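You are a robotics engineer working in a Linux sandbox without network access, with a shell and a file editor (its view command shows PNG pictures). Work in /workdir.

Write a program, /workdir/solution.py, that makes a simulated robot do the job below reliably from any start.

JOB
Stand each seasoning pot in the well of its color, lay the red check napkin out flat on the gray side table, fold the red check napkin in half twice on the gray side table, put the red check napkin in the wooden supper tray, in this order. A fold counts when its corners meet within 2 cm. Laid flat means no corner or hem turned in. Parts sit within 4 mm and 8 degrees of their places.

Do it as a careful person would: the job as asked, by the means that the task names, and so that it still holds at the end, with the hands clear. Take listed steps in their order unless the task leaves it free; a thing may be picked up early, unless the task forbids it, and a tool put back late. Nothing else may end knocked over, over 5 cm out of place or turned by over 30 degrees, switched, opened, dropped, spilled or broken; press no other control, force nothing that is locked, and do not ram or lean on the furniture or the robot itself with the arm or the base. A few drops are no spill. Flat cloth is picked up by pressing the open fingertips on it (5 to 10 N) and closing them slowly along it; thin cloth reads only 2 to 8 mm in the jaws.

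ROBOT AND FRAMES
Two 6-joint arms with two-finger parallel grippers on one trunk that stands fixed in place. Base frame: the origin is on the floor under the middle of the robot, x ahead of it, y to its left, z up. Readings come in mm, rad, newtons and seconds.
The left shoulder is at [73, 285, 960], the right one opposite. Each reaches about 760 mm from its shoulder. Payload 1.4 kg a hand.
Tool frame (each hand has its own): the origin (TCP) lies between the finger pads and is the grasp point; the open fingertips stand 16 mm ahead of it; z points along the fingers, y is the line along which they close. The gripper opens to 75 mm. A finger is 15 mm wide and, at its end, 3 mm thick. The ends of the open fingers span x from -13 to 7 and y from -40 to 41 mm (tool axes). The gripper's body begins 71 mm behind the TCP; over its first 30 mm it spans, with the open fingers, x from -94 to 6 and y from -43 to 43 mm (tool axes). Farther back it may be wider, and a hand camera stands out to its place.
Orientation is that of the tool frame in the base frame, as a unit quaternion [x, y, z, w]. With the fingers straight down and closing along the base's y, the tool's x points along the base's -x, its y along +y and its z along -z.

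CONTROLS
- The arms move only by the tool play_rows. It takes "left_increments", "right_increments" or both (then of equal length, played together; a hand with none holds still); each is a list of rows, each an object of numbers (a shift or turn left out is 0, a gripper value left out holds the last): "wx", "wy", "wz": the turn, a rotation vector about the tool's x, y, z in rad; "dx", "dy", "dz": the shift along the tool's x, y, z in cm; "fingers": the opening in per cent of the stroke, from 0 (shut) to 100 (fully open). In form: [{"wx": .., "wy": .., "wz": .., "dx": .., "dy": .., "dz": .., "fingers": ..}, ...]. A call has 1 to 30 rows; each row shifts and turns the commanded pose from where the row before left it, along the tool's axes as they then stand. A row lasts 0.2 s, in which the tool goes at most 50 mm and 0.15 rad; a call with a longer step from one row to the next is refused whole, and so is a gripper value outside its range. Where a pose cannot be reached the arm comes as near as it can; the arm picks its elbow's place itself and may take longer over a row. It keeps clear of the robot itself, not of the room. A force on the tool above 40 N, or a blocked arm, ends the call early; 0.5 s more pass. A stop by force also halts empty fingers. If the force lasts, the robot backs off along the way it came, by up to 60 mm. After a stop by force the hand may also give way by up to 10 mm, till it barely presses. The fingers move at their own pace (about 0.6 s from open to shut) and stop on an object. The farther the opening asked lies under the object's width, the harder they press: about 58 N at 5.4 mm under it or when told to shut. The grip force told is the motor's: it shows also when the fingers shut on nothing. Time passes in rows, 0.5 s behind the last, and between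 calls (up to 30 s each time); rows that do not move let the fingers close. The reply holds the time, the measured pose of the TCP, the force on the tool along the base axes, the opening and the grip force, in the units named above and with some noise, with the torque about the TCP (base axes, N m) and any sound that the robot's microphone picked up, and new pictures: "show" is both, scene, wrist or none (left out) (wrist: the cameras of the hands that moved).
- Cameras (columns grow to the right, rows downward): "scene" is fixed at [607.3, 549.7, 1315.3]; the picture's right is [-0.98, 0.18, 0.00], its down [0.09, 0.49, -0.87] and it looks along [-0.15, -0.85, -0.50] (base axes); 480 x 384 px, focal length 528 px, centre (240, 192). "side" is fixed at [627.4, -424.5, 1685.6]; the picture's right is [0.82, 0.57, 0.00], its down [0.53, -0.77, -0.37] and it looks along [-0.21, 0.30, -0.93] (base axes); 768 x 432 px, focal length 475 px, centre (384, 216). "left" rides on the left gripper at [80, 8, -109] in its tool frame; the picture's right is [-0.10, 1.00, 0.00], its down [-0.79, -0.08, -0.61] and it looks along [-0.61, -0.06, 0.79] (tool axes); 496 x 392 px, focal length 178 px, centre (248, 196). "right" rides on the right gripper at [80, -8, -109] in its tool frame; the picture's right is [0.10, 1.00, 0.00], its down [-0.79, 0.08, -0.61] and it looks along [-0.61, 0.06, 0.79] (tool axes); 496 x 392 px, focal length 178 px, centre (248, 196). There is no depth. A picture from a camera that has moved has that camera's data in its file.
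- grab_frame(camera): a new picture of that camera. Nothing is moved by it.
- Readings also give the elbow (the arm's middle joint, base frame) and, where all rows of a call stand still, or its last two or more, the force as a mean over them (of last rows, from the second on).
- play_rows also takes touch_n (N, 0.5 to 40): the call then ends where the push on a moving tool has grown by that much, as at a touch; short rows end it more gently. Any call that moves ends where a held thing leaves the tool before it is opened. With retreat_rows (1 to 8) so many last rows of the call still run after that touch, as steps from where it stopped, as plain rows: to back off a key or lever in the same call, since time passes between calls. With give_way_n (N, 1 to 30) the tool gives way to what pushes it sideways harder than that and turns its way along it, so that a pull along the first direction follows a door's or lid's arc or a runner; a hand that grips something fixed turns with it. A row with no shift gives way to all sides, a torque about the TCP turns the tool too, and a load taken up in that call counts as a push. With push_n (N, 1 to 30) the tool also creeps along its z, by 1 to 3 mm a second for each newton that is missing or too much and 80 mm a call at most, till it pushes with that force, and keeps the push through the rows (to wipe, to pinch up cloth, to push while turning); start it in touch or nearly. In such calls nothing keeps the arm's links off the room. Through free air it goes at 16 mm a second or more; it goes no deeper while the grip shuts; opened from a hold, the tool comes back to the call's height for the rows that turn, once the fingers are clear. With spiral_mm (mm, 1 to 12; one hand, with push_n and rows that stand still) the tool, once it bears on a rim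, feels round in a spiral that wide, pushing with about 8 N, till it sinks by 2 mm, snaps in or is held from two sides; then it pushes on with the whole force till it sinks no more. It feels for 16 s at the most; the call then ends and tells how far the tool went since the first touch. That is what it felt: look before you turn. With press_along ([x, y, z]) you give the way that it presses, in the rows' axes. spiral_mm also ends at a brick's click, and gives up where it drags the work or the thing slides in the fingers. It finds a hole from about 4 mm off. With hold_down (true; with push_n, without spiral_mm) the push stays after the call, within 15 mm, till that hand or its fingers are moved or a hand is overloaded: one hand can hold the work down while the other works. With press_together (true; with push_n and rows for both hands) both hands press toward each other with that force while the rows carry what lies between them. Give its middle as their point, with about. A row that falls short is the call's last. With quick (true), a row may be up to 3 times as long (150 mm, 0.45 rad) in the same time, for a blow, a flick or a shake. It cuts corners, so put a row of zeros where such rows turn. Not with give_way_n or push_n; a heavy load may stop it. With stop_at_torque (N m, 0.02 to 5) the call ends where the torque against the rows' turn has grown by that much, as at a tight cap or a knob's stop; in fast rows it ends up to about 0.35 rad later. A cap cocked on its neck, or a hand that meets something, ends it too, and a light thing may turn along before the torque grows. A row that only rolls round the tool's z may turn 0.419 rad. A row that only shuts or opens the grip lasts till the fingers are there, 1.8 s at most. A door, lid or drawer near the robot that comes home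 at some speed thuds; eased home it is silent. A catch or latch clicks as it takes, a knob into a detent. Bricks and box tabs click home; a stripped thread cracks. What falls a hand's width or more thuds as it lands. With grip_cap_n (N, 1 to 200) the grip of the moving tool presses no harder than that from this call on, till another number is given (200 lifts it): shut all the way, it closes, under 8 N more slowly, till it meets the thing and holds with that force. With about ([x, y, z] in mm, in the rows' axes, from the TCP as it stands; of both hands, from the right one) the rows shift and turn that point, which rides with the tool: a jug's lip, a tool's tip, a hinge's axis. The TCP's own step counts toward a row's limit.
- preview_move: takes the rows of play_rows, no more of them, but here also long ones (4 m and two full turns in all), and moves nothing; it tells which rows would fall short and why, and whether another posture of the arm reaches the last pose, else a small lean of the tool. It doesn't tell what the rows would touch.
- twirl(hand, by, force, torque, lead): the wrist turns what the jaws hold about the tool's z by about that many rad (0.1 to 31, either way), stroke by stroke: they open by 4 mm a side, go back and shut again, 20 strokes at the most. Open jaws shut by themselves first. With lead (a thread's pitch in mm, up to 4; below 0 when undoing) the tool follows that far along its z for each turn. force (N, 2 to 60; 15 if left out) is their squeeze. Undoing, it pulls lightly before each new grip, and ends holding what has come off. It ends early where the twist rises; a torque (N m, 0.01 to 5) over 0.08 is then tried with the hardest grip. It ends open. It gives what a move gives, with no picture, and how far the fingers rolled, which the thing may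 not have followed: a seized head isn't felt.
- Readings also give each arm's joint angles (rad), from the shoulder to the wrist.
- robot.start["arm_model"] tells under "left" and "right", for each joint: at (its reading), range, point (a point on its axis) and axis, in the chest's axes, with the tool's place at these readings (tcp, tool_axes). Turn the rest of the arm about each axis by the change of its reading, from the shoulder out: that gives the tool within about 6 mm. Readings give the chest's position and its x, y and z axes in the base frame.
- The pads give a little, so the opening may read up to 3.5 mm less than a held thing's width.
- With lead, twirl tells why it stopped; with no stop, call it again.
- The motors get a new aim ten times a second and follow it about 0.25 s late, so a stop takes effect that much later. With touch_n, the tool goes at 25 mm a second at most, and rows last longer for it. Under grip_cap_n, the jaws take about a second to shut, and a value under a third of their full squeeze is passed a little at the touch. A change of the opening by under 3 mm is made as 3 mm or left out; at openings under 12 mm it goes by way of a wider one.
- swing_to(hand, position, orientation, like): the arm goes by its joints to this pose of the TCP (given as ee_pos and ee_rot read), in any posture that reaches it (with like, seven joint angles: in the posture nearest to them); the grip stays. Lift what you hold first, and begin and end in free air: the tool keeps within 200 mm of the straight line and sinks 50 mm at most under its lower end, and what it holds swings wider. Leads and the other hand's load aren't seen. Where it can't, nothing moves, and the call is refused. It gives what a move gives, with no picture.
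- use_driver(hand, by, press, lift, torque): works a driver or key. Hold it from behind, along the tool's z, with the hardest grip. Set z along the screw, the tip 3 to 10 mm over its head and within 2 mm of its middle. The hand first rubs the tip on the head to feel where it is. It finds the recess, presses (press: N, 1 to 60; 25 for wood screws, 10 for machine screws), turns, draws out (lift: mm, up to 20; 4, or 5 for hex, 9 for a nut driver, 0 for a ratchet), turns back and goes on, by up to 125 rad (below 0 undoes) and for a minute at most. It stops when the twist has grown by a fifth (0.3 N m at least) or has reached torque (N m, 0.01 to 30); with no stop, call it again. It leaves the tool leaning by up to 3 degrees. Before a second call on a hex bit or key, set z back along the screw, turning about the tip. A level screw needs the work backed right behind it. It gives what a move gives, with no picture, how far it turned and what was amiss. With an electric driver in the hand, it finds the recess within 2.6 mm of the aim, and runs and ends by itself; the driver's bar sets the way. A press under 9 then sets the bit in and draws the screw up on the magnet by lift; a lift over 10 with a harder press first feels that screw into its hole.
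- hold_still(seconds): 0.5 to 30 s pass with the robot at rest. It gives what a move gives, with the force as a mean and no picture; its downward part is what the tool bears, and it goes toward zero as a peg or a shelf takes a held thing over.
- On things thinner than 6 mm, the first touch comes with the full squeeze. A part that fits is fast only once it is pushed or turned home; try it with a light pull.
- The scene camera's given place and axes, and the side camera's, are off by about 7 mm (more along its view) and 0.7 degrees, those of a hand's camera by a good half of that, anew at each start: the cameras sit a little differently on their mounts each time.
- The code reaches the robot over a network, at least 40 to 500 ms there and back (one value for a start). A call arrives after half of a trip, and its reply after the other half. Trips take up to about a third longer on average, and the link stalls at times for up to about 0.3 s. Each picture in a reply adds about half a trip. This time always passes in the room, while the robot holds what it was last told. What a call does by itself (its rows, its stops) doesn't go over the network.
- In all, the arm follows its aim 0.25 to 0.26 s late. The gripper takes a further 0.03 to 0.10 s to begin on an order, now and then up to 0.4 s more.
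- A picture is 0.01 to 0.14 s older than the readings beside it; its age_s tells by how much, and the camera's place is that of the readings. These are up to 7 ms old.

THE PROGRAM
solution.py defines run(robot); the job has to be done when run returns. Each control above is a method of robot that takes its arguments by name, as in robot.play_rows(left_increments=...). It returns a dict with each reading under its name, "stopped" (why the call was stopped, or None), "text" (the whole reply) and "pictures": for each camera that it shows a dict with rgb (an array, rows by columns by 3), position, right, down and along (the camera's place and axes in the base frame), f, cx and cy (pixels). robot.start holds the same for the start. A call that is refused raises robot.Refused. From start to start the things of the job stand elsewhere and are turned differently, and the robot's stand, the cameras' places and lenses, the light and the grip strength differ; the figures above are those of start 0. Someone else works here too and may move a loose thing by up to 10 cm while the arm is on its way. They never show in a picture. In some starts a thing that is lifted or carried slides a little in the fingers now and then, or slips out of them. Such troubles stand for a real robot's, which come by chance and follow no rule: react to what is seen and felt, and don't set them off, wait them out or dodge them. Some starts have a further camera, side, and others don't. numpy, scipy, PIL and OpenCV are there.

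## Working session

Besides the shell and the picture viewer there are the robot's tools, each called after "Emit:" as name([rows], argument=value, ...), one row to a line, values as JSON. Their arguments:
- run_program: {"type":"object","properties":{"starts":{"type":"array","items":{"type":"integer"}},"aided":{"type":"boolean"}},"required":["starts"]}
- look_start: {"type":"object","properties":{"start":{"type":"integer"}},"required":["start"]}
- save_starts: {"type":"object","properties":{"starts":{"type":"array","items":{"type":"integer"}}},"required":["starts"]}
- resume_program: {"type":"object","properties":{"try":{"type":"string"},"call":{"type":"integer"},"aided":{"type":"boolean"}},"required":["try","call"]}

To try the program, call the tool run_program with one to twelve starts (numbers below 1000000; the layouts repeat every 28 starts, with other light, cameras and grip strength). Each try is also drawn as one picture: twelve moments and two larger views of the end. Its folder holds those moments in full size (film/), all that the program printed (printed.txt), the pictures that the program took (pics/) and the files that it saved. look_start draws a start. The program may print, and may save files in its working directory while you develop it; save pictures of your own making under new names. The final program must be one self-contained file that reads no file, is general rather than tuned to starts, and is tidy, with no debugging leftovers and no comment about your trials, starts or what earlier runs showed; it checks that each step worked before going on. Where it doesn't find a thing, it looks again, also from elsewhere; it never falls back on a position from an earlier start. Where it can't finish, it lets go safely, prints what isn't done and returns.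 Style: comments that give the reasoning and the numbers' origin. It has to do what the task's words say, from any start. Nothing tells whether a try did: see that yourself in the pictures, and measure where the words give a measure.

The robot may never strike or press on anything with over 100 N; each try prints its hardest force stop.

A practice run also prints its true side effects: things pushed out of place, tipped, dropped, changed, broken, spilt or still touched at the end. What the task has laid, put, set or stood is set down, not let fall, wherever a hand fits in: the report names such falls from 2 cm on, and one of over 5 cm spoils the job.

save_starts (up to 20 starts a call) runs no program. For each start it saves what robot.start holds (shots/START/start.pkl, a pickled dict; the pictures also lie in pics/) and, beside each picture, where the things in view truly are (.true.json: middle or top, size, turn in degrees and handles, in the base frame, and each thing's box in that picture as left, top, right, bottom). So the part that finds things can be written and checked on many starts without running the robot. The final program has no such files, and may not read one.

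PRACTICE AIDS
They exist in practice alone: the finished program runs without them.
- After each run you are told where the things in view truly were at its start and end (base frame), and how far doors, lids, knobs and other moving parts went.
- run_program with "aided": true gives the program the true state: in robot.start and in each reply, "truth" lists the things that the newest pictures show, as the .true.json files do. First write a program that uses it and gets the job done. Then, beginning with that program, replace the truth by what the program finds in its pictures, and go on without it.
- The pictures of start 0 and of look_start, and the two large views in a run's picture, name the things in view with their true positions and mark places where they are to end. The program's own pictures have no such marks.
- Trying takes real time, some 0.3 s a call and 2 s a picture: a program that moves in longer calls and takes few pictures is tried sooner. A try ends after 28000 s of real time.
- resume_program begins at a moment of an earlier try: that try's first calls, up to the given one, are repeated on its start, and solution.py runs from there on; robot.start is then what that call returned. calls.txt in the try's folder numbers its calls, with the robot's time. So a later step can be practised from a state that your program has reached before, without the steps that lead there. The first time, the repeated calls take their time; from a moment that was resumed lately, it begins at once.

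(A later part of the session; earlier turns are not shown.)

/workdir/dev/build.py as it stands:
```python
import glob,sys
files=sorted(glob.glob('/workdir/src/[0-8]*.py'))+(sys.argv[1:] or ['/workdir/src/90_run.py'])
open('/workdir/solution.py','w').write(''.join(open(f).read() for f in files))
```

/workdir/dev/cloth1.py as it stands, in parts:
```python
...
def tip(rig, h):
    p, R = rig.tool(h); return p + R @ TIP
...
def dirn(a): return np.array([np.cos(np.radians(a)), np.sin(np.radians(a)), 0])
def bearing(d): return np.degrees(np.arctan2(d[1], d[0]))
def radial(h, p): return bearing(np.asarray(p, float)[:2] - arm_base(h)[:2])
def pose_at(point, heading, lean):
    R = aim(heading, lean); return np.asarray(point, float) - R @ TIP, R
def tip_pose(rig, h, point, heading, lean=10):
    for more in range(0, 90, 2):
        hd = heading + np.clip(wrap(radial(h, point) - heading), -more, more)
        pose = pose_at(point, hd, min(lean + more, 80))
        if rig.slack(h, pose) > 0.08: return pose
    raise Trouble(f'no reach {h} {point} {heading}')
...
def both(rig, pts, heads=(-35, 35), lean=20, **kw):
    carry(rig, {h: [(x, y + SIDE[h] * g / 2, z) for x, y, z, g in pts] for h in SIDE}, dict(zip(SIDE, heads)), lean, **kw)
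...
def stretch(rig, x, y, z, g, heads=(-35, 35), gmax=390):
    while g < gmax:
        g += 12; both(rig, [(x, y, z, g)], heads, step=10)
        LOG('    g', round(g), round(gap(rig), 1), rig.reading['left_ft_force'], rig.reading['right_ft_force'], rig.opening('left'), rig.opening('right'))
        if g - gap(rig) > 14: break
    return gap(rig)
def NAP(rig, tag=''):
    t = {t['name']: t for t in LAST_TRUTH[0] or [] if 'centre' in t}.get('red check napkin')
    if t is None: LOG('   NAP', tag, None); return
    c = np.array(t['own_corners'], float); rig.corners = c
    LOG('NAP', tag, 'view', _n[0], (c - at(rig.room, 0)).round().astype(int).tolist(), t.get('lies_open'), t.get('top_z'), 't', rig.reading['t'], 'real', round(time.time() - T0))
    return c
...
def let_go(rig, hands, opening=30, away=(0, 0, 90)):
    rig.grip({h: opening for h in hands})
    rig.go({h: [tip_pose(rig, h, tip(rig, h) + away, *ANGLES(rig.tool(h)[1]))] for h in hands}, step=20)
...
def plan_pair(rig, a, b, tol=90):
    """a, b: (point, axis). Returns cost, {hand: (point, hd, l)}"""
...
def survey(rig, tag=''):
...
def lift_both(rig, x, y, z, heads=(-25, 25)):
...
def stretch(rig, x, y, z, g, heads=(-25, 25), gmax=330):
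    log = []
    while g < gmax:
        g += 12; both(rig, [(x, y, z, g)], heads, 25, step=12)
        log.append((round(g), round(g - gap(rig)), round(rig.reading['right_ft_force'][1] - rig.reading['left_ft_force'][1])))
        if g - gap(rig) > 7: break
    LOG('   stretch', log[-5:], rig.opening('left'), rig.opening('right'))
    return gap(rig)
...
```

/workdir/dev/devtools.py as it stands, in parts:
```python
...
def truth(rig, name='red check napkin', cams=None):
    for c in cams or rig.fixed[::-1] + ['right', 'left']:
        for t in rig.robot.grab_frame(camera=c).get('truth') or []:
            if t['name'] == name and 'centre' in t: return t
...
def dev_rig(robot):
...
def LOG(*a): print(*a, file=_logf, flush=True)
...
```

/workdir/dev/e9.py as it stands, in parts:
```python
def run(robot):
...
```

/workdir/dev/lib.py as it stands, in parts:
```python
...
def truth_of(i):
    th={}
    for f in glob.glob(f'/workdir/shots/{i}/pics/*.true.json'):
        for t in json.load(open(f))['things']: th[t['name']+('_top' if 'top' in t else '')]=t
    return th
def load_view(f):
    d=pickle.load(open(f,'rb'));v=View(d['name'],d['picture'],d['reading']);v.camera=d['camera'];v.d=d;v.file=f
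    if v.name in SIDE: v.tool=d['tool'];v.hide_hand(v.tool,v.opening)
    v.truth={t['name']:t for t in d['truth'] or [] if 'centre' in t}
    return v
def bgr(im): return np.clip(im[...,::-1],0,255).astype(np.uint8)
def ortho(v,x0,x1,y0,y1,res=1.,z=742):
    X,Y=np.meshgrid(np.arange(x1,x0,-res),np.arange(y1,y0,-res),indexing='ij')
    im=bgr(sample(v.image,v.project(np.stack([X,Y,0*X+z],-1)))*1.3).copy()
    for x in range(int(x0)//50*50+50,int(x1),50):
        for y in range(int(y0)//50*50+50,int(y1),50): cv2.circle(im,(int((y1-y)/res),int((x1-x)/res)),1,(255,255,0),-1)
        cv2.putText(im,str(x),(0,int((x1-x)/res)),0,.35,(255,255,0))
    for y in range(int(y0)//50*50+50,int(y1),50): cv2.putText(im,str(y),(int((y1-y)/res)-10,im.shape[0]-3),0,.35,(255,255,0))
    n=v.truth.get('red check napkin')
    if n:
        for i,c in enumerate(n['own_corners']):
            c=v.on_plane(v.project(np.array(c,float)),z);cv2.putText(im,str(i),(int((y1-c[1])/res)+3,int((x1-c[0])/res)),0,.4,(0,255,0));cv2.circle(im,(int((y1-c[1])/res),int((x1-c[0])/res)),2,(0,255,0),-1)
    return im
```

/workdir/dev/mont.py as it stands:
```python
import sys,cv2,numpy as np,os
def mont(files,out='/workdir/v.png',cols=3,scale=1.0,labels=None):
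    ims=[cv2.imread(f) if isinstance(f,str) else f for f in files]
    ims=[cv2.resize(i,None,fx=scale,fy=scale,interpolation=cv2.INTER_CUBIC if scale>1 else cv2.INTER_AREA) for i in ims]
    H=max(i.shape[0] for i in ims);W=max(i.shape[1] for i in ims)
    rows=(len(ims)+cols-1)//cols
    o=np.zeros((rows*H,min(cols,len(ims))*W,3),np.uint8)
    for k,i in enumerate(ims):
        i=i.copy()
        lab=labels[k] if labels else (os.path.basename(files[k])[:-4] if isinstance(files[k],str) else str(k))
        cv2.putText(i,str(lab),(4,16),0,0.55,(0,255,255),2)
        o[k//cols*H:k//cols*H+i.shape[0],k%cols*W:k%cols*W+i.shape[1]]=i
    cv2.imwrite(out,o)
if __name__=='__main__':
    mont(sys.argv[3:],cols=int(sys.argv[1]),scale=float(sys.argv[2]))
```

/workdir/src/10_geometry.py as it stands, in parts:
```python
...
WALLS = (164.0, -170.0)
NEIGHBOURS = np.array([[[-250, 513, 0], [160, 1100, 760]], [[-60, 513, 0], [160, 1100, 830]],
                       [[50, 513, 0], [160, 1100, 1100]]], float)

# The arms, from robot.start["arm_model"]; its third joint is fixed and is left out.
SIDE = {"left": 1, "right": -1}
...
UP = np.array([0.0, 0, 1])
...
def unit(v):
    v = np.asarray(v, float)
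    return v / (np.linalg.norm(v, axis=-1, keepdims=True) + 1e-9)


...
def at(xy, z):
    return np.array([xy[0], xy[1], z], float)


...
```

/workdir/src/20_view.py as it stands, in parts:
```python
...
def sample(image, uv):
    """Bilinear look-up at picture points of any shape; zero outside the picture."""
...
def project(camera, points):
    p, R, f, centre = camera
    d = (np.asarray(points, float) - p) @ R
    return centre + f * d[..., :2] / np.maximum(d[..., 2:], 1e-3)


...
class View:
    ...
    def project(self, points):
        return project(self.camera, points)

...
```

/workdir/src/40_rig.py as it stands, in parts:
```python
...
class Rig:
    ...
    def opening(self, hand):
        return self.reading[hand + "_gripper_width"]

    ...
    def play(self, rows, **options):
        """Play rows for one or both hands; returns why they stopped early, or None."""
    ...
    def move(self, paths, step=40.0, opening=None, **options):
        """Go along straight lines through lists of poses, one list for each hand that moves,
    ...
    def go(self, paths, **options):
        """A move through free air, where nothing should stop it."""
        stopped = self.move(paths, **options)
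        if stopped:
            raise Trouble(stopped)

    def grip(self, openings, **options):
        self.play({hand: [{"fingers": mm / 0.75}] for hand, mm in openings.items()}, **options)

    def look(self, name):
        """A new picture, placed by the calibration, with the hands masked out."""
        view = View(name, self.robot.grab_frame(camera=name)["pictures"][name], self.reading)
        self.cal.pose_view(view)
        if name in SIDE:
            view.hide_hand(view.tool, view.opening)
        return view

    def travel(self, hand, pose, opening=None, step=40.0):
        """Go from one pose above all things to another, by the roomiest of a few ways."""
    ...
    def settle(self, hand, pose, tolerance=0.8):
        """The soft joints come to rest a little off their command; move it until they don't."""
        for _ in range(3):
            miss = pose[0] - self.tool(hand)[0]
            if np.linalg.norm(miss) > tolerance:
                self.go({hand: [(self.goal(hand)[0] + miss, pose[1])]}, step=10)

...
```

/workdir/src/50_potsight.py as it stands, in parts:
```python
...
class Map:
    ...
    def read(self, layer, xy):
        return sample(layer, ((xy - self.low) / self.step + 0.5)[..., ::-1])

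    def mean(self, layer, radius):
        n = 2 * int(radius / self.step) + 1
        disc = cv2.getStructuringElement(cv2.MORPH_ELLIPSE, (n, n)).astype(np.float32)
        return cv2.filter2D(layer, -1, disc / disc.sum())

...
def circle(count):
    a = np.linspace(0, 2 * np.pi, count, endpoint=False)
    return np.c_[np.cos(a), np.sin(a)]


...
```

Emit:
run_program(starts=[1,2,7,16], aided=true)

```text
start 1: the program ran to its end; ended at 346 s after 215 calls; force stops 0; side effects: none; picture: runs/023_start1/film.png
truly, at the start (base frame, mm): white seasoning pot middle [321.0, -299.0, 768.0], turned 87.0 degrees; black seasoning pot middle [359.0, -157.0, 768.0], turned 9.0 degrees; red seasoning pot middle [346.0, -380.0, 768.0], turned -90.0 degrees; green seasoning pot middle [331.0, -216.0, 768.0], turned -114.0 degrees; red check napkin middle [485.0, -67.0, 758.0], its own corners [[423.0, -73.0, 745.0], [472.0, -153.0, 741.0], [546.0, -97.0, 741.0], [483.0, 70.0, 741.0]], 24% lying open; gray side table top [485.0, 115.0, 740.0], turned -90.0 degrees; wooden supper tray top [557.0, -330.0, 745.0], turned -90.0 degrees; wooden supper tray middle [530.0, -330.0, 752.0], turned -90.0 degrees; piston ring middle [420.0, 220.0, 744.0], turned -90.0 degrees; roll of ground lamb middle [510.0, 217.0, 777.0], turned -90.0 degrees; small ceramic coaster middle [510.0, 217.0, 743.0], turned 0.0 degrees; piston middle [425.0, 305.0, 757.0], turned -90.0 degrees; hand wheel middle [347.0, 335.0, 747.0], turned -90.0 degrees; stuffer barrel middle [510.0, 299.0, 782.0], turned -90.0 degrees
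truly, at the end (base frame, mm): white seasoning pot middle [420.0, -249.0, 774.0], turned 88.0 degrees; black seasoning pot middle [419.0, -304.0, 774.0], turned 99.0 degrees; red seasoning pot middle [418.0, -357.0, 774.0], turned -90.0 degrees; green seasoning pot middle [419.0, -411.0, 774.0], turned -24.0 degrees; red check napkin middle [368.0, -26.0, 746.0], its own corners [[529.0, 78.0, 741.0], [284.0, 96.0, 749.0], [329.0, -113.0, 750.0], [444.0, -77.0, 742.0]], 61% lying open; gray side table top [485.0, 115.0, 740.0], turned -90.0 degrees; wooden supper tray top [557.0, -330.0, 745.0], turned -90.0 degrees; hand wheel middle [347.0, 335.0, 747.0], turned -90.0 degrees; piston middle [425.0, 305.0, 757.0], turned -90.0 degrees; piston ring middle [420.0, 220.0, 744.0], turned -90.0 degrees; stuffer barrel middle [510.0, 299.0, 782.0], turned -90.0 degrees; stuffer base middle [473.0, 435.0, 820.0], turned -90.0 degrees; roll of ground lamb middle [510.0, 217.0, 777.0], turned -90.0 degrees; wooden supper tray middle [530.0, -330.0, 752.0], turned -90.0 degrees; small ceramic coaster middle [510.0, 217.0, 743.0], turned 0.0 degrees; leaflet middle [629.0, 435.0, 887.0], turned -90.0 degrees

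start 2: the program crashed; ended at 323 s after 198 calls; force stops 0; side effects: check napkin is still touched; picture: runs/023_start2/film.png
truly, at the start (base frame, mm): white seasoning pot middle [329.0, -428.0, 768.0], turned -112.0 degrees; black seasoning pot middle [310.0, -197.0, 768.0], turned -134.0 degrees; red seasoning pot middle [338.0, -493.0, 768.0], turned 104.0 degrees; green seasoning pot middle [311.0, -328.0, 768.0], turned 124.0 degrees; red check napkin middle [563.0, -46.0, 759.0], its own corners [[503.0, -40.0, 743.0], [545.0, -116.0, 741.0], [611.0, -105.0, 741.0], [561.0, 63.0, 741.0]], 21% lying open; gray side table top [485.0, 65.0, 740.0], turned -90.0 degrees; wooden supper tray top [557.0, -380.0, 745.0], turned -90.0 degrees; wooden supper tray middle [530.0, -380.0, 752.0], turned -90.0 degrees; piston ring middle [420.0, 170.0, 744.0], turned -90.0 degrees; roll of ground lamb middle [510.0, 167.0, 777.0], turned -90.0 degrees; small ceramic coaster middle [510.0, 167.0, 743.0], turned 0.0 degrees; piston middle [425.0, 255.0, 757.0], turned -90.0 degrees; hand wheel middle [347.0, 285.0, 747.0], turned -90.0 degrees; stuffer barrel middle [510.0, 249.0, 782.0], turned -90.0 degrees
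truly, at the end (base frame, mm): white seasoning pot middle [420.0, -299.0, 774.0], turned -112.0 degrees; black seasoning pot middle [419.0, -353.0, 774.0], turned -135.0 degrees; red seasoning pot middle [418.0, -407.0, 774.0], turned 178.0 degrees; green seasoning pot middle [420.0, -461.0, 774.0], turned 123.0 degrees; red check napkin middle [402.0, -55.0, 744.0], its own corners [[521.0, 100.0, 741.0], [548.0, -160.0, 755.0], [329.0, -198.0, 764.0], [347.0, 59.0, 741.0]], 78% lying open; gray side table top [485.0, 65.0, 740.0], turned -90.0 degrees; wooden supper tray top [557.0, -380.0, 745.0], turned -90.0 degrees; wooden supper tray middle [530.0, -380.0, 752.0], turned -90.0 degrees; small ceramic coaster middle [510.0, 167.0, 743.0], turned 0.0 degrees; roll of ground lamb middle [510.0, 167.0, 777.0], turned -90.0 degrees; piston ring middle [420.0, 170.0, 744.0], turned -90.0 degrees; stuffer barrel middle [510.0, 249.0, 782.0], turned -90.0 degrees; piston middle [425.0, 255.0, 757.0], turned -90.0 degrees
Traceback (most recent call last):
  File "solution.py", line 1279, in run
    ends = spread(rig, a, b, k)
  File "solution.py", line 1258, in spread
    for h in SIDE: pinch3(rig, h, *plan[1][h], opening=40, lift=8)
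                   ~~~~~~^^^^^^^^^^^^^^^^^^^^^^^^^^^^^^^^^^^^^^^^^
  File "solution.py", line 1155, in pinch3
    if lift: rig.go({h: [(rig.goal(h)[0] + UP * lift, R)]}, step=10)
             ~~~~~~^^^^^^^^^^^^^^^^^^^^^^^^^^^^^^^^^^^^^^^^^^^^^^^^^
  File "solution.py", line 582, in go
    stopped = self.move(paths, **options)
  File "solution.py", line 566, in move
    raise Trouble(f"the {hand} hand does not reach {ends[hand][0].round()}")
<run_path>.Trouble: the left hand does not reach [ 523. -146.  765.]

start 7: the program crashed; ended at 304 s after 189 calls; force stops 0; side effects: check napkin is still touched; picture: runs/023_start7/film.png
truly, at the start (base frame, mm): white seasoning pot middle [454.0, -269.0, 768.0], turned -70.0 degrees; black seasoning pot middle [349.0, -370.0, 768.0], turned -85.0 degrees; red seasoning pot middle [324.0, -436.0, 768.0], turned -49.0 degrees; green seasoning pot middle [292.0, -379.0, 768.0], turned 1.0 degrees; red check napkin middle [510.0, -151.0, 763.0], its own corners [[446.0, -130.0, 741.0], [469.0, -227.0, 741.0], [569.0, -169.0, 741.0], [537.0, -32.0, 741.0]], 22% lying open; gray side table top [485.0, 15.0, 740.0], turned -90.0 degrees; wooden supper tray top [557.0, -430.0, 745.0], turned -90.0 degrees; piston ring middle [420.0, 120.0, 744.0], turned -90.0 degrees; roll of ground lamb middle [510.0, 117.0, 777.0], turned -90.0 degrees; wooden supper tray middle [530.0, -430.0, 752.0], turned -90.0 degrees; hand wheel middle [347.0, 235.0, 747.0], turned -90.0 degrees; piston middle [425.0, 205.0, 757.0], turned -90.0 degrees; small ceramic coaster middle [510.0, 117.0, 743.0], turned 0.0 degrees; stuffer barrel middle [510.0, 199.0, 782.0], turned -90.0 degrees; stuffing nozzle middle [350.0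, 332.0, 750.0], turned 0.0 degrees; stuffer base middle [473.0, 335.0, 820.0], turned -90.0 degrees
truly, at the end (base frame, mm): white seasoning pot middle [419.0, -348.0, 774.0], turned -70.0 degrees; black seasoning pot middle [419.0, -402.0, 774.0], turned -10.0 degrees; red seasoning pot middle [419.0, -457.0, 774.0], turned 10.0 degrees; green seasoning pot middle [420.0, -511.0, 774.0], turned 16.0 degrees; red check napkin middle [582.0, -109.0, 907.0], its own corners [[595.0, -239.0, 758.0], [530.0, -10.0, 779.0], [586.0, 2.0, 1055.0], [625.0, -212.0, 1036.0]], 10% lying open; gray side table top [485.0, 15.0, 740.0], turned -90.0 degrees; wooden supper tray top [557.0, -430.0, 745.0], turned -90.0 degrees; roll of ground lamb middle [510.0, 117.0, 777.0], turned -90.0 degrees; small ceramic coaster middle [510.0, 117.0, 743.0], turned 0.0 degrees; stuffer barrel middle [510.0, 199.0, 782.0], turned -90.0 degrees; piston ring middle [420.0, 120.0, 744.0], turned -90.0 degrees; wooden supper tray middle [530.0, -430.0, 752.0], turned -90.0 degrees; leaflet middle [629.0, 335.0, 887.0], turned -90.0 degrees; piston middle [425.0, 205.0, 757.0], turned -90.0 degrees
Traceback (most recent call last):
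  File "solution.py", line 1279, in run
    ends = spread(rig, a, b, k)
  File "solution.py", line 1262, in spread
    both(rig, [(90, y, 1020, g), (40, y, 990, g), (-10, y, 955, g), (-90, y, 885, g), (xe + 50, y, 790, g), (xe, y, 756, g)], heads, 10, step=15)
    ~~~~^^^^^^^^^^^^^^^^^^^^^^^^^^^^^^^^^^^^^^^^^^^^^^^^^^^^^^^^^^^^^^^^^^^^^^^^^^^^^^^^^^^^^^^^^^^^^^^^^^^^^^^^^^^^^^^^^^^^^^^^^^^^^^^^^^^^^^^^^
  File "solution.py", line 1166, in both
    carry(rig, {h: [(x, y + SIDE[h] * g / 2, z) for x, y, z, g in pts] for h in SIDE}, dict(zip(SIDE, heads)), lean, **kw)
    ~~~~~^^^^^^^^^^^^^^^^^^^^^^^^^^^^^^^^^^^^^^^^^^^^^^^^^^^^^^^^^^^^^^^^^^^^^^^^^^^^^^^^^^^^^^^^^^^^^^^^^^^^^^^^^^^^^^^^^
  File "solution.py", line 1163, in carry
    if c < 0: raise Trouble(f'clearance {c}')
              ^^^^^^^^^^^^^^^^^^^^^^^^^^^^^^^
<run_path>.Trouble: clearance -3.782681992586049

start 16: the program crashed; ended at 351 s after 222 calls; force stops 0; side effects: check napkin is still touched; picture: runs/023_start16/film.png
truly, at the start (base frame, mm): white seasoning pot middle [383.0, -109.0, 768.0], turned -37.0 degrees; black seasoning pot middle [422.0, -188.0, 768.0], turned -86.0 degrees; red seasoning pot middle [392.0, -364.0, 768.0], turned 177.0 degrees; green seasoning pot middle [448.0, -104.0, 768.0], turned 101.0 degrees; red check napkin middle [566.0, -22.0, 763.0], its own corners [[518.0, -10.0, 741.0], [530.0, -112.0, 741.0], [640.0, -59.0, 743.0], [567.0, 106.0, 741.0]], 24% lying open; gray side table top [535.0, 65.0, 740.0], turned -90.0 degrees; wooden supper tray top [607.0, -380.0, 745.0], turned -90.0 degrees; piston ring middle [470.0, 170.0, 744.0], turned -90.0 degrees; wooden supper tray middle [580.0, -380.0, 752.0], turned -90.0 degrees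; hand wheel middle [397.0, 285.0, 747.0], turned -90.0 degrees; roll of ground lamb middle [560.0, 167.0, 777.0], turned -90.0 degrees; piston middle [475.0, 255.0, 757.0], turned -90.0 degrees; small ceramic coaster middle [560.0, 167.0, 743.0], turned 0.0 degrees; stuffer barrel middle [560.0, 249.0, 782.0], turned -90.0 degrees; stuffing nozzle middle [400.0, 382.0, 750.0], turned 0.0 degrees
truly, at the end (base frame, mm): white seasoning pot middle [468.0, -298.0, 774.0], turned -36.0 degrees; black seasoning pot middle [470.0, -353.0, 774.0], turned 6.0 degrees; red seasoning pot middle [469.0, -408.0, 774.0], turned 177.0 degrees; green seasoning pot middle [468.0, -461.0, 774.0], turned 162.0 degrees; red check napkin middle [436.0, -53.0, 745.0], its own corners [[552.0, 79.0, 744.0], [572.0, -167.0, 755.0], [362.0, -191.0, 754.0], [368.0, 83.0, 741.0]], 69% lying open; gray side table top [535.0, 65.0, 740.0], turned -90.0 degrees; wooden supper tray top [607.0, -380.0, 745.0], turned -90.0 degrees; small ceramic coaster middle [560.0, 167.0, 743.0], turned 0.0 degrees; roll of ground lamb middle [560.0, 167.0, 777.0], turned -90.0 degrees; piston ring middle [470.0, 170.0, 744.0], turned -90.0 degrees; stuffer barrel middle [560.0, 249.0, 782.0], turned -90.0 degrees; piston middle [475.0, 255.0, 757.0], turned -90.0 degrees; wooden supper tray middle [580.0, -380.0, 752.0], turned -90.0 degrees; hand wheel middle [397.0, 285.0, 747.0], turned -90.0 degrees; stuffer base middle [523.0, 385.0, 820.0], turned -90.0 degrees; leaflet middle [679.0, 385.0, 887.0], turned -90.0 degrees
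Traceback (most recent call last):
  File "solution.py", line 1279, in run
    ends = spread(rig, a, b, k)
  File "solution.py", line 1258, in spread
    for h in SIDE: pinch3(rig, h, *plan[1][h], opening=40, lift=8)
                   ~~~~~~^^^^^^^^^^^^^^^^^^^^^^^^^^^^^^^^^^^^^^^^^
  File "solution.py", line 1155, in pinch3
    if lift: rig.go({h: [(rig.goal(h)[0] + UP * lift, R)]}, step=10)
             ~~~~~~^^^^^^^^^^^^^^^^^^^^^^^^^^^^^^^^^^^^^^^^^^^^^^^^^
  File "solution.py", line 584, in go
    raise Trouble(stopped)
<run_path>.Trouble: stopped in row 1 (right hand): the held thing left the tool; the commanded pose is now the measured one
```

```bash
cd /workdir; cat > dev/states.py <<'E'
# usage: states.py run[,run] starts [scale] : orthophotos of all NAP-tagged hand views
from lib import *
import re,os
ims=[];lab=[];cols=0;rowsl=[]
pat=sys.argv[4] if len(sys.argv)>4 else '.'
for s in sys.argv[2].split(','):
    d=f'/workdir/runs/{sys.argv[1]}_start{s}';row=[]
    for l in open(d+'/log.txt'):
        m=re.match(r'NAP (\S+) view (\d+)',l)
        if not m or not re.search(pat,m.group(1)): continue
        f=glob.glob(f'{d}/views/{int(m.group(2)):03d}_*.pkl')[0]
        if 'scene' in f or 'side' in f: continue
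        n=int(m.group(2));vs=[load_view(g) for k in (n-1,n) for g in glob.glob(f'{d}/views/{k:03d}_right.pkl')]
        t=vs[0].d['tray'];res=1/float(sys.argv[3])
        X,Y=np.meshgrid(np.arange(t[0]+170,t[0]-270,-res),np.arange(t[1]+530,t[1]+100,-res),indexing='ij');Q=np.stack([X,Y,0*X+742],-1)
        w=np.array([(sample(v.free,v.project(Q))>.99)*(unit(v.camera[0]-Q)[...,2]+.01)/np.linalg.norm(v.camera[0]-Q,axis=2) for v in vs])
        I=np.array([sample(v.image,v.project(Q)) for v in vs]);im=np.take_along_axis(I,w.argmax(0)[None,...,None],0)[0]
        im=bgr(im*200/np.percentile(im[...,0],97)).copy()
        nn=vs[-1].truth.get('red check napkin')
        for i,c in enumerate(nn['own_corners'] if nn else []):
            u,v=int((t[1]+530-c[1])/res),int((t[0]+170-c[0]-3)/res);cv2.circle(im,(u,v),2,(0,255,0),-1);cv2.putText(im,str(i),(u+3,v),0,.4,(0,255,0))
        row.append((im,f'{s} {m.group(1)}'))
    rowsl.append(row)
cols=max(map(len,rowsl))
if len(rowsl)==1 or cols<3:
    flat=[x for r in rowsl for x in r];mont([x[0] for x in flat],cols=min(len(flat),int(1700/flat[0][0].shape[1])),labels=[x[1] for x in flat])
else:
    for r in rowsl: r+=[(np.zeros_like(rowsl[0][0][0]),'')]*(cols-len(r))
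    mont([x[0] for r in rowsl for x in r],cols=cols,labels=[x[1] for r in rowsl for x in r])
E
cd dev; python3 states.py 023 1,2,7,16 0.75; for s in 1 2 16; do echo == $s; sed -n '/CLOTH/,$p' ../runs/023_start$s/log.txt | cut -c1-150; done
```

```text
== 1
CLOTH
NAP heap view 35 [[-109, 259, 745], [-60, 179, 741], [14, 235, 741], [-49, 402, 741]] 0.24 799.0 t 144.2 real 110
   pinch right [ 479.2 -140.2] hd 75 lean 12 near [ 1.6 -1.1  6.5] shut [ 1.  -2.3  1. ] w 6.3 t 161.7
NAP hang view 36 [[-231, 525, 1068], [-209, 457, 1053], [-140, 519, 1029], [-184, 524, 983]] 0.11 1163.0 t 167.4 real 150
NAP one view 38 [[63, 266, 769], [21, 187, 741], [76, 243, 741], [46, 296, 741]] 0.2 796.0 t 185.2 real 182
   pinch left [601.4 -26.2] hd -45 lean 48 near [0.3 1.  8.1] shut [ 16.9 -10.7  -5.5] w 1.6 t 202.4
   pinch right [ 603.4 -152.2] hd 15 lean 24 near [ 0.5  2.1 10.1] shut [5.6 5.6 2.8] w 3.5 t 216.0
   lift gaps [2, 2, -1, -3, 0, 8, 22, 35] 16.0
   TEXT ['left hand out of reach, approached as far as the arm can: row 11 (row 11: the arm is stretched; short by 11.0 mm and 0.035 rad)']
   stretch [(172, 0, -1), (184, 3, -1), (196, 6, -1), (208, 9, 6)] 1.6 2.4
NAP taut view 39 [[49, 263, 970], [55, 232, 923], [73, 350, 854], [35, 440, 1022]] 0.15 1067.0 t 225.0 real 271
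NAP two0 view 41 [[-187, 307, 741], [-188, 194, 743], [-28, 373, 745], [-265, 389, 744]] 0.46 780.0 t 242.4 real 296
   pinch left [296.2  72.9] hd -45 lean 36 near [-0.  -0.8  8.9] shut [  6.8 -10.9  -4.5] w 1.9 t 257.0
   pinch right [483.8  31.6] hd 15 lean 18 near [ 2.2 -0.7  7.7] shut [2.5 4.8 2.7] w 1.6 t 266.2
   lift gaps [18, 18, 36, 60, 49, 47, 44, 61] 23.0
   stretch [(202, 7, 9)] 1.9 1.6
NAP taut view 42 [[64, 399, 826], [42, 285, 798], [66, 234, 1050], [50, 423, 1022]] 0.13 1077.0 t 272.6 real 339
NAP two1 view 44 [[-15, 356, 744], [-24, 250, 758], [-223, 232, 755], [-241, 442, 745]] 0.51 780.0 t 290.3 real 362
   pinch left [491.2 -73.3] hd -15 lean 24 near [6.3 3.9 5.9] shut [10.5 -0.  -3.7] w 1.9 t 305.3
   pinch right [296.3 -97. ] hd 60 lean 48 near [-1.7 -4.1  7.1] shut [10.9  5.7  1.8] w 1.8 t 316.6
   lift gaps [31, 31, 64, 80, 74, 66, 55, 72] 25.0
   stretch [(213, 0, 2), (225, 6, 8), (237, 15, 6)] 1.9 1.8
NAP taut view 45 [[75, 422, 793], [65, 427, 1043], [75, 206, 1027], [18, 257, 830]] 0.11 1053.0 t 324.9 real 411
NAP two2 view 47 [[-3, 410, 741], [-248, 428, 749], [-203, 219, 750], [-88, 255, 742]] 0.61 769.0 t 342.6 real 433
== 2
CLOTH
NAP heap view 35 [[-31, 343, 743], [11, 267, 741], [77, 278, 741], [27, 446, 741]] 0.21 790.0 t 164.8 real 114
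   pinch right [ 546.1 -112.4] hd 75 lean 18 near [0.8 0.9 6.9] shut [0.9 4.3 4.4] w 1.9 t 182.9
NAP hang view 36 [[-199, 460, 910], [-205, 428, 1050], [-131, 429, 985], [-206, 506, 889]] 0.11 1135.0 t 188.4 real 153
NAP one view 38 [[-89, 276, 750], [-10, 166, 748], [32, 198, 741], [-7, 351, 741]] 0.27 792.0 t 206.8 real 180
   pinch left [542.3 -54.6] hd -60 lean 42 near [-2.   0.9  8.9] shut [ 7.9 -8.3 -4. ] w 1.6 t 220.7
   pinch right [ 586.6 -186.2] hd 75 lean 24 near [1.9 2.2 8.8] shut [8.1 2.4 1.4] w 2.2 t 230.7
   lift gaps [12, 15, 12, 10, 14, 21, 29, 39] 17.0
   TEXT ["left hand out of reach, approached as far as the arm can: row 14 (row 14: the arm can't take that pose from this posture; short by 20.0 mm a
   stretch [(172, 2, 5), (184, 4, 0), (196, 8, 2)] 1.6 2.2
NAP taut view 39 [[7, 309, 891], [15, 253, 998], [94, 249, 886], [39, 424, 1058]] 0.17 1061.0 t 238.2 real 236
NAP two0 view 41 [[-216, 282, 741], [-281, 250, 714], [-82, 212, 743], [-253, 427, 743]] 0.33 782.0 t 258.6 real 267
   pinch left [303.6   9. ] hd -60 lean 24 near [-0.7 -0.7  7.2] shut [ 2.9 -5.4 -2.7] w 1.9 t 272.7
   pinch right [ 430.4 -153.4] hd -30 lean 0 near [ 3.3 -3.   9.7] shut [ 4.5  0.3 -1.2] w 1.6 t 282.3
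   lift gaps [28, 28, 32, 50, 62, 59, 70, 84] 23.0
   stretch [(222, 2, 1), (234, 11, 8)] 1.9 1.6
NAP taut view 42 [[36, 468, 807], [70, 250, 771], [71, 219, 1057], [28, 447, 1062]] 0.1 1070.0 t 289.5 real 312
NAP two1 view 44 [[-37, 506, 741], [6, 221, 746], [-231, 202, 768], [-219, 463, 745]] 0.8 771.0 t 308.7 real 336
== 16
CLOTH
NAP heap view 43 [[-65, 373, 741], [-49, 271, 741], [59, 324, 743], [-16, 489, 741]] 0.25 807.0 t 182.0 real 132
   pinch right [ 537.2 -100.1] hd 60 lean 18 near [0.4 0.  7.5] shut [-0.1  1.9  2. ] w 8.3 t 195.3
NAP hang view 44 [[-150, 477, 833], [-205, 424, 1048], [-219, 418, 988], [-183, 534, 817]] 0.13 1137.0 t 200.3 real 157
NAP one view 46 [[-93, 331, 741], [7, 196, 741], [11, 199, 741], [-74, 436, 740]] 0.34 780.0 t 218.3 real 178
   pinch left [516.3  27.9] hd -60 lean 24 near [ 0.6 -0.7  6.2] shut [ 5.  -4.8 -3.6] w 2.1 t 235.8
   pinch right [ 628.9 -193.4] hd -45 lean 42 near [0.3 0.1 9.5] shut [13.3  0.1  3.4] w 1.8 t 245.7
   lift gaps [21, 21, 48, 84, 100, 115, 121, 128] 25.0
   TEXT ["right hand out of reach, approached as far as the arm can: row 10 (row 10: the arm can't take that pose from this posture; short by 9.0 mm a
   stretch [(259, 7, -2), (271, 8, 6)] 2.3 1.8
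NAP taut view 47 [[37, 331, 861], [59, 192, 984], [90, 311, 909], [35, 463, 1027]] 0.22 1072.0 t 252.7 real 237
NAP two0 view 49 [[-84, 315, 751], [-231, 155, 741], [-74, 254, 744], [-245, 472, 752]] 0.44 773.0 t 271.6 real 263
   pinch left [358.   70.4] hd -45 lean 12 near [3.3 1.5 7.3] shut [ 3.9 -0.5 -1.4] w 1.8 t 284.6
   pinch right [ 487.4 -120.4] hd -15 lean 12 near [-0.6 -5.7  8.3] shut [ 1.  -1.9 -1.6] w 2.1 t 298.2
   lift gaps [33, 33, 60, 67, 73, 89, 103, 114] 30.0
   stretch [(244, 17, 8)] 1.8 2.6
NAP taut view 50 [[83, 455, 831], [38, 260, 790], [73, 220, 1061], [45, 445, 1015]] 0.16 1076.0 t 304.8 real 315
NAP two1 view 52 [[-24, 452, 743], [-9, 218, 755], [-212, 194, 751], [-215, 466, 741]] 0.69 781.0 t 324.1 real 340
   pinch left [561.8  28.5] hd 0 lean 24 near [7.8 7.6 7.8] shut [ 9.2  7.8 -4.1] w 0.0 t 341.6
   STOP ['right'] stopped in row 1 (right hand): the held thing left the tool; the commanded pose is now the 350.9
```

View /workdir/v.png

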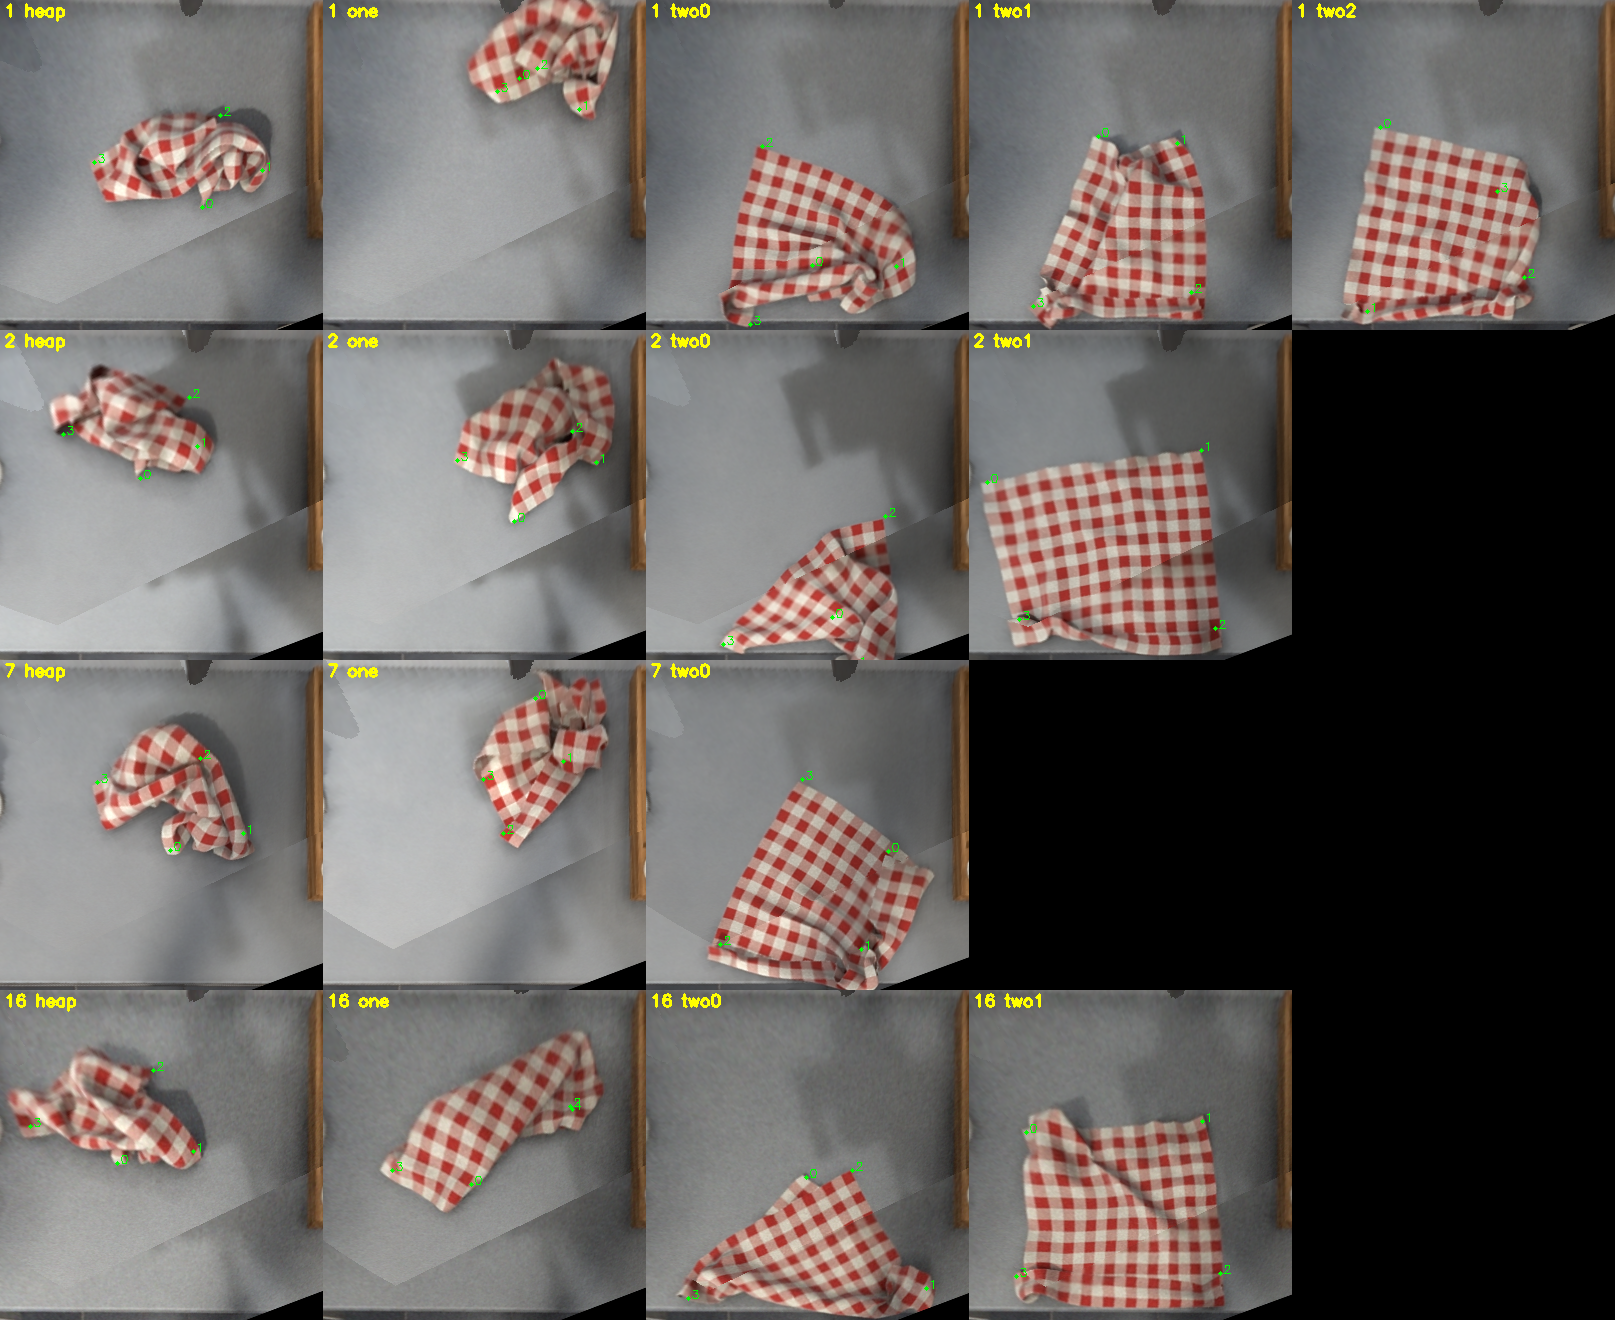

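```bash
cd /workdir; grep -n " 3[01][0-9]\.[0-9] s" runs/023_start2/calls.txt | head -12; grep -n " 32[0-9]\.[0-9] s" runs/023_start16/calls.txt | head; cat >> dev/cloth1.py <<'E'
def pinch4(rig, h, point, hd, l, opening=36, force=6, n=3, lift=8, look=False, k=0.8):
    point = at(point, 743); out = dirn(radial(h, point)); al = np.radians(k * l * np.cos(np.radians(hd - radial(h, point))))
    along = -UP * np.cos(al) - out * np.sin(al)
    p, R = pose_at(point - along * 5 / np.cos(al), hd, l)
    rig.travel(h, tip_pose(rig, h, at(point - R[:, 2] * 40, 840), hd, l), opening=opening)
    rig.go({h: [(p + UP * 40, R)]})
    rig.go({h: [(p, R)]}, step=12); rig.settle(h, (p, R), 1.5)
    a = tip(rig, h); o = dict(push_n=force * np.cos(al), press_along=(along @ R).tolist())
    if look: rig.look(h)
    rig.play({h: [{}] * 5}, **o); m = tip(rig, h); F = rig.reading[h + '_ft_force']
    if look: rig.look(h)
    rig.play({h: [{'fingers': f} for f in np.linspace(opening / .75, 0, n + 1)[1:]]}, **o)
    b = tip(rig, h)
    if lift: rig.move({h: [tip_pose(rig, h, b + UP * lift, hd, l)]}, step=10)
    if look: rig.look(h)
    LOG('   pinch', h, point[:2], 'hd', round(hd), 'lean', l, 'near', a - point, 'pressed', m - point, F, 'shut', b - point, 'w', rig.opening(h), 't', rig.reading['t'])
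    return rig.opening(h)
def corner_spot(c, i, j, hem=13, side=24):
    """corner i, with the hem to corner j between the hands"""
    k = (2 * i - j) % 4; u = unit(at(c[j] - c[i], 0)); v = np.cross(UP, u); v *= np.sign(v @ (c[k] - c[i]))
    return c[i] + [3, 0, 0] + side * u + hem * v, bearing(v)
E
cat > dev/e10.py <<'E'
def run(robot):
    rig = dev_rig(robot)
    rig.look('scene'); c = NAP(rig, 'start')
    plan = plan_pair(rig, corner_spot(c, 0, 1), corner_spot(c, 1, 0), 25)
    for h in SIDE: pinch4(rig, h, *plan[1][h], look=True); NAP(rig, h)
    y = 313; heads = (-15, 15)
    g = lift_both(rig, -200, y, 1050, heads); g = stretch(rig, -200, y, 1050, g, heads) - 4; rig.look('scene'); NAP(rig, 'taut')
    both(rig, [(-265, y, 1040, g), (-215, y, 1005, g), (-160, y, 965, g), (-80, y, 890, g), (10, y, 790, g), (50, y, 760, g)], heads, 20, step=15)
    rig.look('scene'); NAP(rig, 'low'); rig.look('right'); rig.look('left')
    both(rig, [(52, y, 744, g)], heads, 20, step=8); LOG([tip(rig, h) for h in SIDE])
    rig.grip({h: 36 for h in SIDE}); rig.look('right'); rig.look('left')
    let_go(rig, SIDE, 36)
    survey(rig, 'free')
    print(open('log.txt').read())
E
python3 dev/build.py dev/devtools.py dev/cloth1.py dev/e10.py
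```

```text
187:187 300.8 s play_rows
188:188 303.8 s play_rows
189:189 305.1 s play_rows
190:190 306.7 s play_rows
191:191 307.0 s grab_frame
192:192 308.7 s play_rows
193:193 309.0 s grab_frame
194:194 311.7 s play_rows
195:195 317.1 s play_rows
196:196 318.2 s play_rows
197:197 319.8 s play_rows
207:207 320.4 s play_rows
208:208 322.3 s play_rows
209:209 322.4 s grab_frame
210:210 324.1 s play_rows
211:211 324.3 s grab_frame
212:212 326.9 s play_rows
```

Emit:
resume_program(try="023_start2", call=194, aided=true)

```text
start 2: the program crashed; ended at 312 s after 1 calls; force stops 0; side effects: none; picture: runs/024_start2/film.png
truly, at the start (base frame, mm): white seasoning pot middle [329.0, -428.0, 768.0], turned -112.0 degrees; black seasoning pot middle [310.0, -197.0, 768.0], turned -134.0 degrees; red seasoning pot middle [338.0, -493.0, 768.0], turned 104.0 degrees; green seasoning pot middle [311.0, -328.0, 768.0], turned 124.0 degrees; red check napkin middle [563.0, -46.0, 759.0], its own corners [[503.0, -40.0, 743.0], [545.0, -116.0, 741.0], [611.0, -105.0, 741.0], [561.0, 63.0, 741.0]], 21% lying open; gray side table top [485.0, 65.0, 740.0], turned -90.0 degrees; wooden supper tray top [557.0, -380.0, 745.0], turned -90.0 degrees; wooden supper tray middle [530.0, -380.0, 752.0], turned -90.0 degrees; piston ring middle [420.0, 170.0, 744.0], turned -90.0 degrees; roll of ground lamb middle [510.0, 167.0, 777.0], turned -90.0 degrees; small ceramic coaster middle [510.0, 167.0, 743.0], turned 0.0 degrees; piston middle [425.0, 255.0, 757.0], turned -90.0 degrees; hand wheel middle [347.0, 285.0, 747.0], turned -90.0 degrees; stuffer barrel middle [510.0, 249.0, 782.0], turned -90.0 degrees
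truly, at the end (base frame, mm): white seasoning pot middle [420.0, -299.0, 774.0], turned -112.0 degrees; black seasoning pot middle [419.0, -353.0, 774.0], turned -135.0 degrees; red seasoning pot middle [418.0, -407.0, 774.0], turned 178.0 degrees; green seasoning pot middle [420.0, -461.0, 774.0], turned 123.0 degrees; red check napkin middle [387.0, -42.0, 744.0], its own corners [[497.0, 123.0, 741.0], [540.0, -162.0, 746.0], [303.0, -181.0, 768.0], [315.0, 80.0, 745.0]], 80% lying open; gray side table top [485.0, 65.0, 740.0], turned -90.0 degrees; wooden supper tray top [557.0, -380.0, 745.0], turned -90.0 degrees; hand wheel middle [347.0, 285.0, 747.0], turned -90.0 degrees; stuffing nozzle middle [350.0, 382.0, 750.0], turned 0.0 degrees; spindle holder middle [355.0, 490.0, 755.0], turned -90.0 degrees; piston middle [425.0, 255.0, 757.0], turned -90.0 degrees; piston ring middle [420.0, 170.0, 744.0], turned -90.0 degrees; stuffer base middle [473.0, 385.0, 820.0], turned -90.0 degrees; stuffer barrel middle [510.0, 249.0, 782.0], turned -90.0 degrees; wooden supper tray middle [530.0, -380.0, 752.0], turned -90.0 degrees; roll of ground lamb middle [510.0, 167.0, 777.0], turned -90.0 degrees
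Traceback (most recent call last):
  File "solution.py", line 1289, in run
    for h in SIDE: pinch4(rig, h, *plan[1][h], look=True); NAP(rig, h)
                                   ~~~~^^^
TypeError: 'NoneType' object is not subscriptable
```

```bash
cd /workdir/dev; python3 - <<'E'
from lib import *
S={}
for i in range(28):
    t=truth_of(i); c0=np.array(t['wooden supper tray']['centre'])*[1,1,0]
    for k,v in t.items():
        if 'centre' in v and 'pot' not in k and 'napkin' not in k: S.setdefault(k,[]).append(np.r_[np.array(v['centre'])-c0,v.get('size',[0,0,0])])
for k,v in S.items():
    v=np.array(v)
    if v[0,1]<900: print(k,len(v),v.mean(0).round(),np.ptp(v,axis=0).round().max())
print({k:v for k,v in truth_of(0)['red check napkin'].items()})
E
```

```text
piston ring 28 [-110.  550.  744.   50.   50.    8.] 0.0
hand wheel 28 [-183.  665.  747.   56.   56.   14.] 0.0
roll of ground lamb 28 [-20. 547. 777.  46.  46.  62.] 0.0
piston 28 [-105.  635.  757.   50.   50.   34.] 0.0
wooden supper tray 28 [  0.   0. 752. 228. 288.  24.] 0.0
small ceramic coaster 28 [-20. 547. 743.  68.  68.   6.] 0.0
stuffer barrel 28 [-20. 629. 782.  58.  58.  85.] 0.0
stuffing nozzle 20 [-180.  762.  750.   28.   56.   28.] 0.0
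stuffer base 7 [-57. 765. 820. 148. 118. 160.] 0.0
{'name': 'red check napkin', 'centre': [564.0, -43.0, 760.0], 'corners': [[579.0, 76.0, 755.0], [529.0, 79.0, 748.0], [550.0, -134.0, 755.0], [591.0, -134.0, 758.0]], 'top_z': 797.0, 'own_corners': [[528.0, -45.0, 751.0], [586.0, -106.0, 741.0], [626.0, -69.0, 741.0], [582.0, 73.0, 742.0]], 'lies_open': 0.19, 'box': [203, 220, 287, 255]}
```

```bash
cd /workdir; python3 - <<'E'
s=open('src/10_geometry.py').read()
a=s.index("NEIGHBOURS =");b=s.index("# The arms, from")
s=s[:a]+"""NEIGHBOURS = np.array([[[-250, 513, 0], [160, 1100, 750]], [[-45, 522, 0], [5, 1100, 810]],
                       [[-135, 598, 0], [160, 1100, 830]], [[-135, 690, 0], [160, 1100, 905]],
                       [[50, 535, 0], [160, 1100, 1100]]], float)

"""+s[b:]
open('src/10_geometry.py','w').write(s)
E
sed -i 's/corner_spot(c, 1, 0), 25)/corner_spot(c, 1, 0), 45)/' dev/e10.py; python3 dev/build.py dev/devtools.py dev/cloth1.py dev/e10.py
```

```text
(no output)
```

Emit:
resume_program(try="023_start2", call=194, aided=true)

```text
start 2: the program crashed; ended at 312 s after 1 calls; force stops 0; side effects: none; picture: runs/025_start2/film.png
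truly, at the start (base frame, mm): white seasoning pot middle [329.0, -428.0, 768.0], turned -112.0 degrees; black seasoning pot middle [310.0, -197.0, 768.0], turned -134.0 degrees; red seasoning pot middle [338.0, -493.0, 768.0], turned 104.0 degrees; green seasoning pot middle [311.0, -328.0, 768.0], turned 124.0 degrees; red check napkin middle [563.0, -46.0, 759.0], its own corners [[503.0, -40.0, 743.0], [545.0, -116.0, 741.0], [611.0, -105.0, 741.0], [561.0, 63.0, 741.0]], 21% lying open; gray side table top [485.0, 65.0, 740.0], turned -90.0 degrees; wooden supper tray top [557.0, -380.0, 745.0], turned -90.0 degrees; wooden supper tray middle [530.0, -380.0, 752.0], turned -90.0 degrees; piston ring middle [420.0, 170.0, 744.0], turned -90.0 degrees; roll of ground lamb middle [510.0, 167.0, 777.0], turned -90.0 degrees; small ceramic coaster middle [510.0, 167.0, 743.0], turned 0.0 degrees; piston middle [425.0, 255.0, 757.0], turned -90.0 degrees; hand wheel middle [347.0, 285.0, 747.0], turned -90.0 degrees; stuffer barrel middle [510.0, 249.0, 782.0], turned -90.0 degrees
truly, at the end (base frame, mm): white seasoning pot middle [420.0, -299.0, 774.0], turned -112.0 degrees; black seasoning pot middle [419.0, -353.0, 774.0], turned -135.0 degrees; red seasoning pot middle [418.0, -407.0, 774.0], turned 178.0 degrees; green seasoning pot middle [420.0, -461.0, 774.0], turned 123.0 degrees; red check napkin middle [387.0, -42.0, 744.0], its own corners [[497.0, 123.0, 741.0], [540.0, -162.0, 746.0], [303.0, -181.0, 768.0], [315.0, 80.0, 745.0]], 80% lying open; gray side table top [485.0, 65.0, 740.0], turned -90.0 degrees; wooden supper tray top [557.0, -380.0, 745.0], turned -90.0 degrees; hand wheel middle [347.0, 285.0, 747.0], turned -90.0 degrees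; stuffing nozzle middle [350.0, 382.0, 750.0], turned 0.0 degrees; spindle middle [355.0, 490.0, 784.0], turned 0.0 degrees; spindle holder middle [355.0, 490.0, 755.0], turned -90.0 degrees; piston middle [425.0, 255.0, 757.0], turned -90.0 degrees; piston ring middle [420.0, 170.0, 744.0], turned -90.0 degrees; stuffer base middle [473.0, 385.0, 820.0], turned -90.0 degrees; brass nut middle [333.0, 557.0, 747.0], turned 0.0 degrees; stuffer barrel middle [510.0, 249.0, 782.0], turned -90.0 degrees
Traceback (most recent call last):
  File "solution.py", line 1290, in run
    for h in SIDE: pinch4(rig, h, *plan[1][h], look=True); NAP(rig, h)
                                   ~~~~^^^
TypeError: 'NoneType' object is not subscriptable
```

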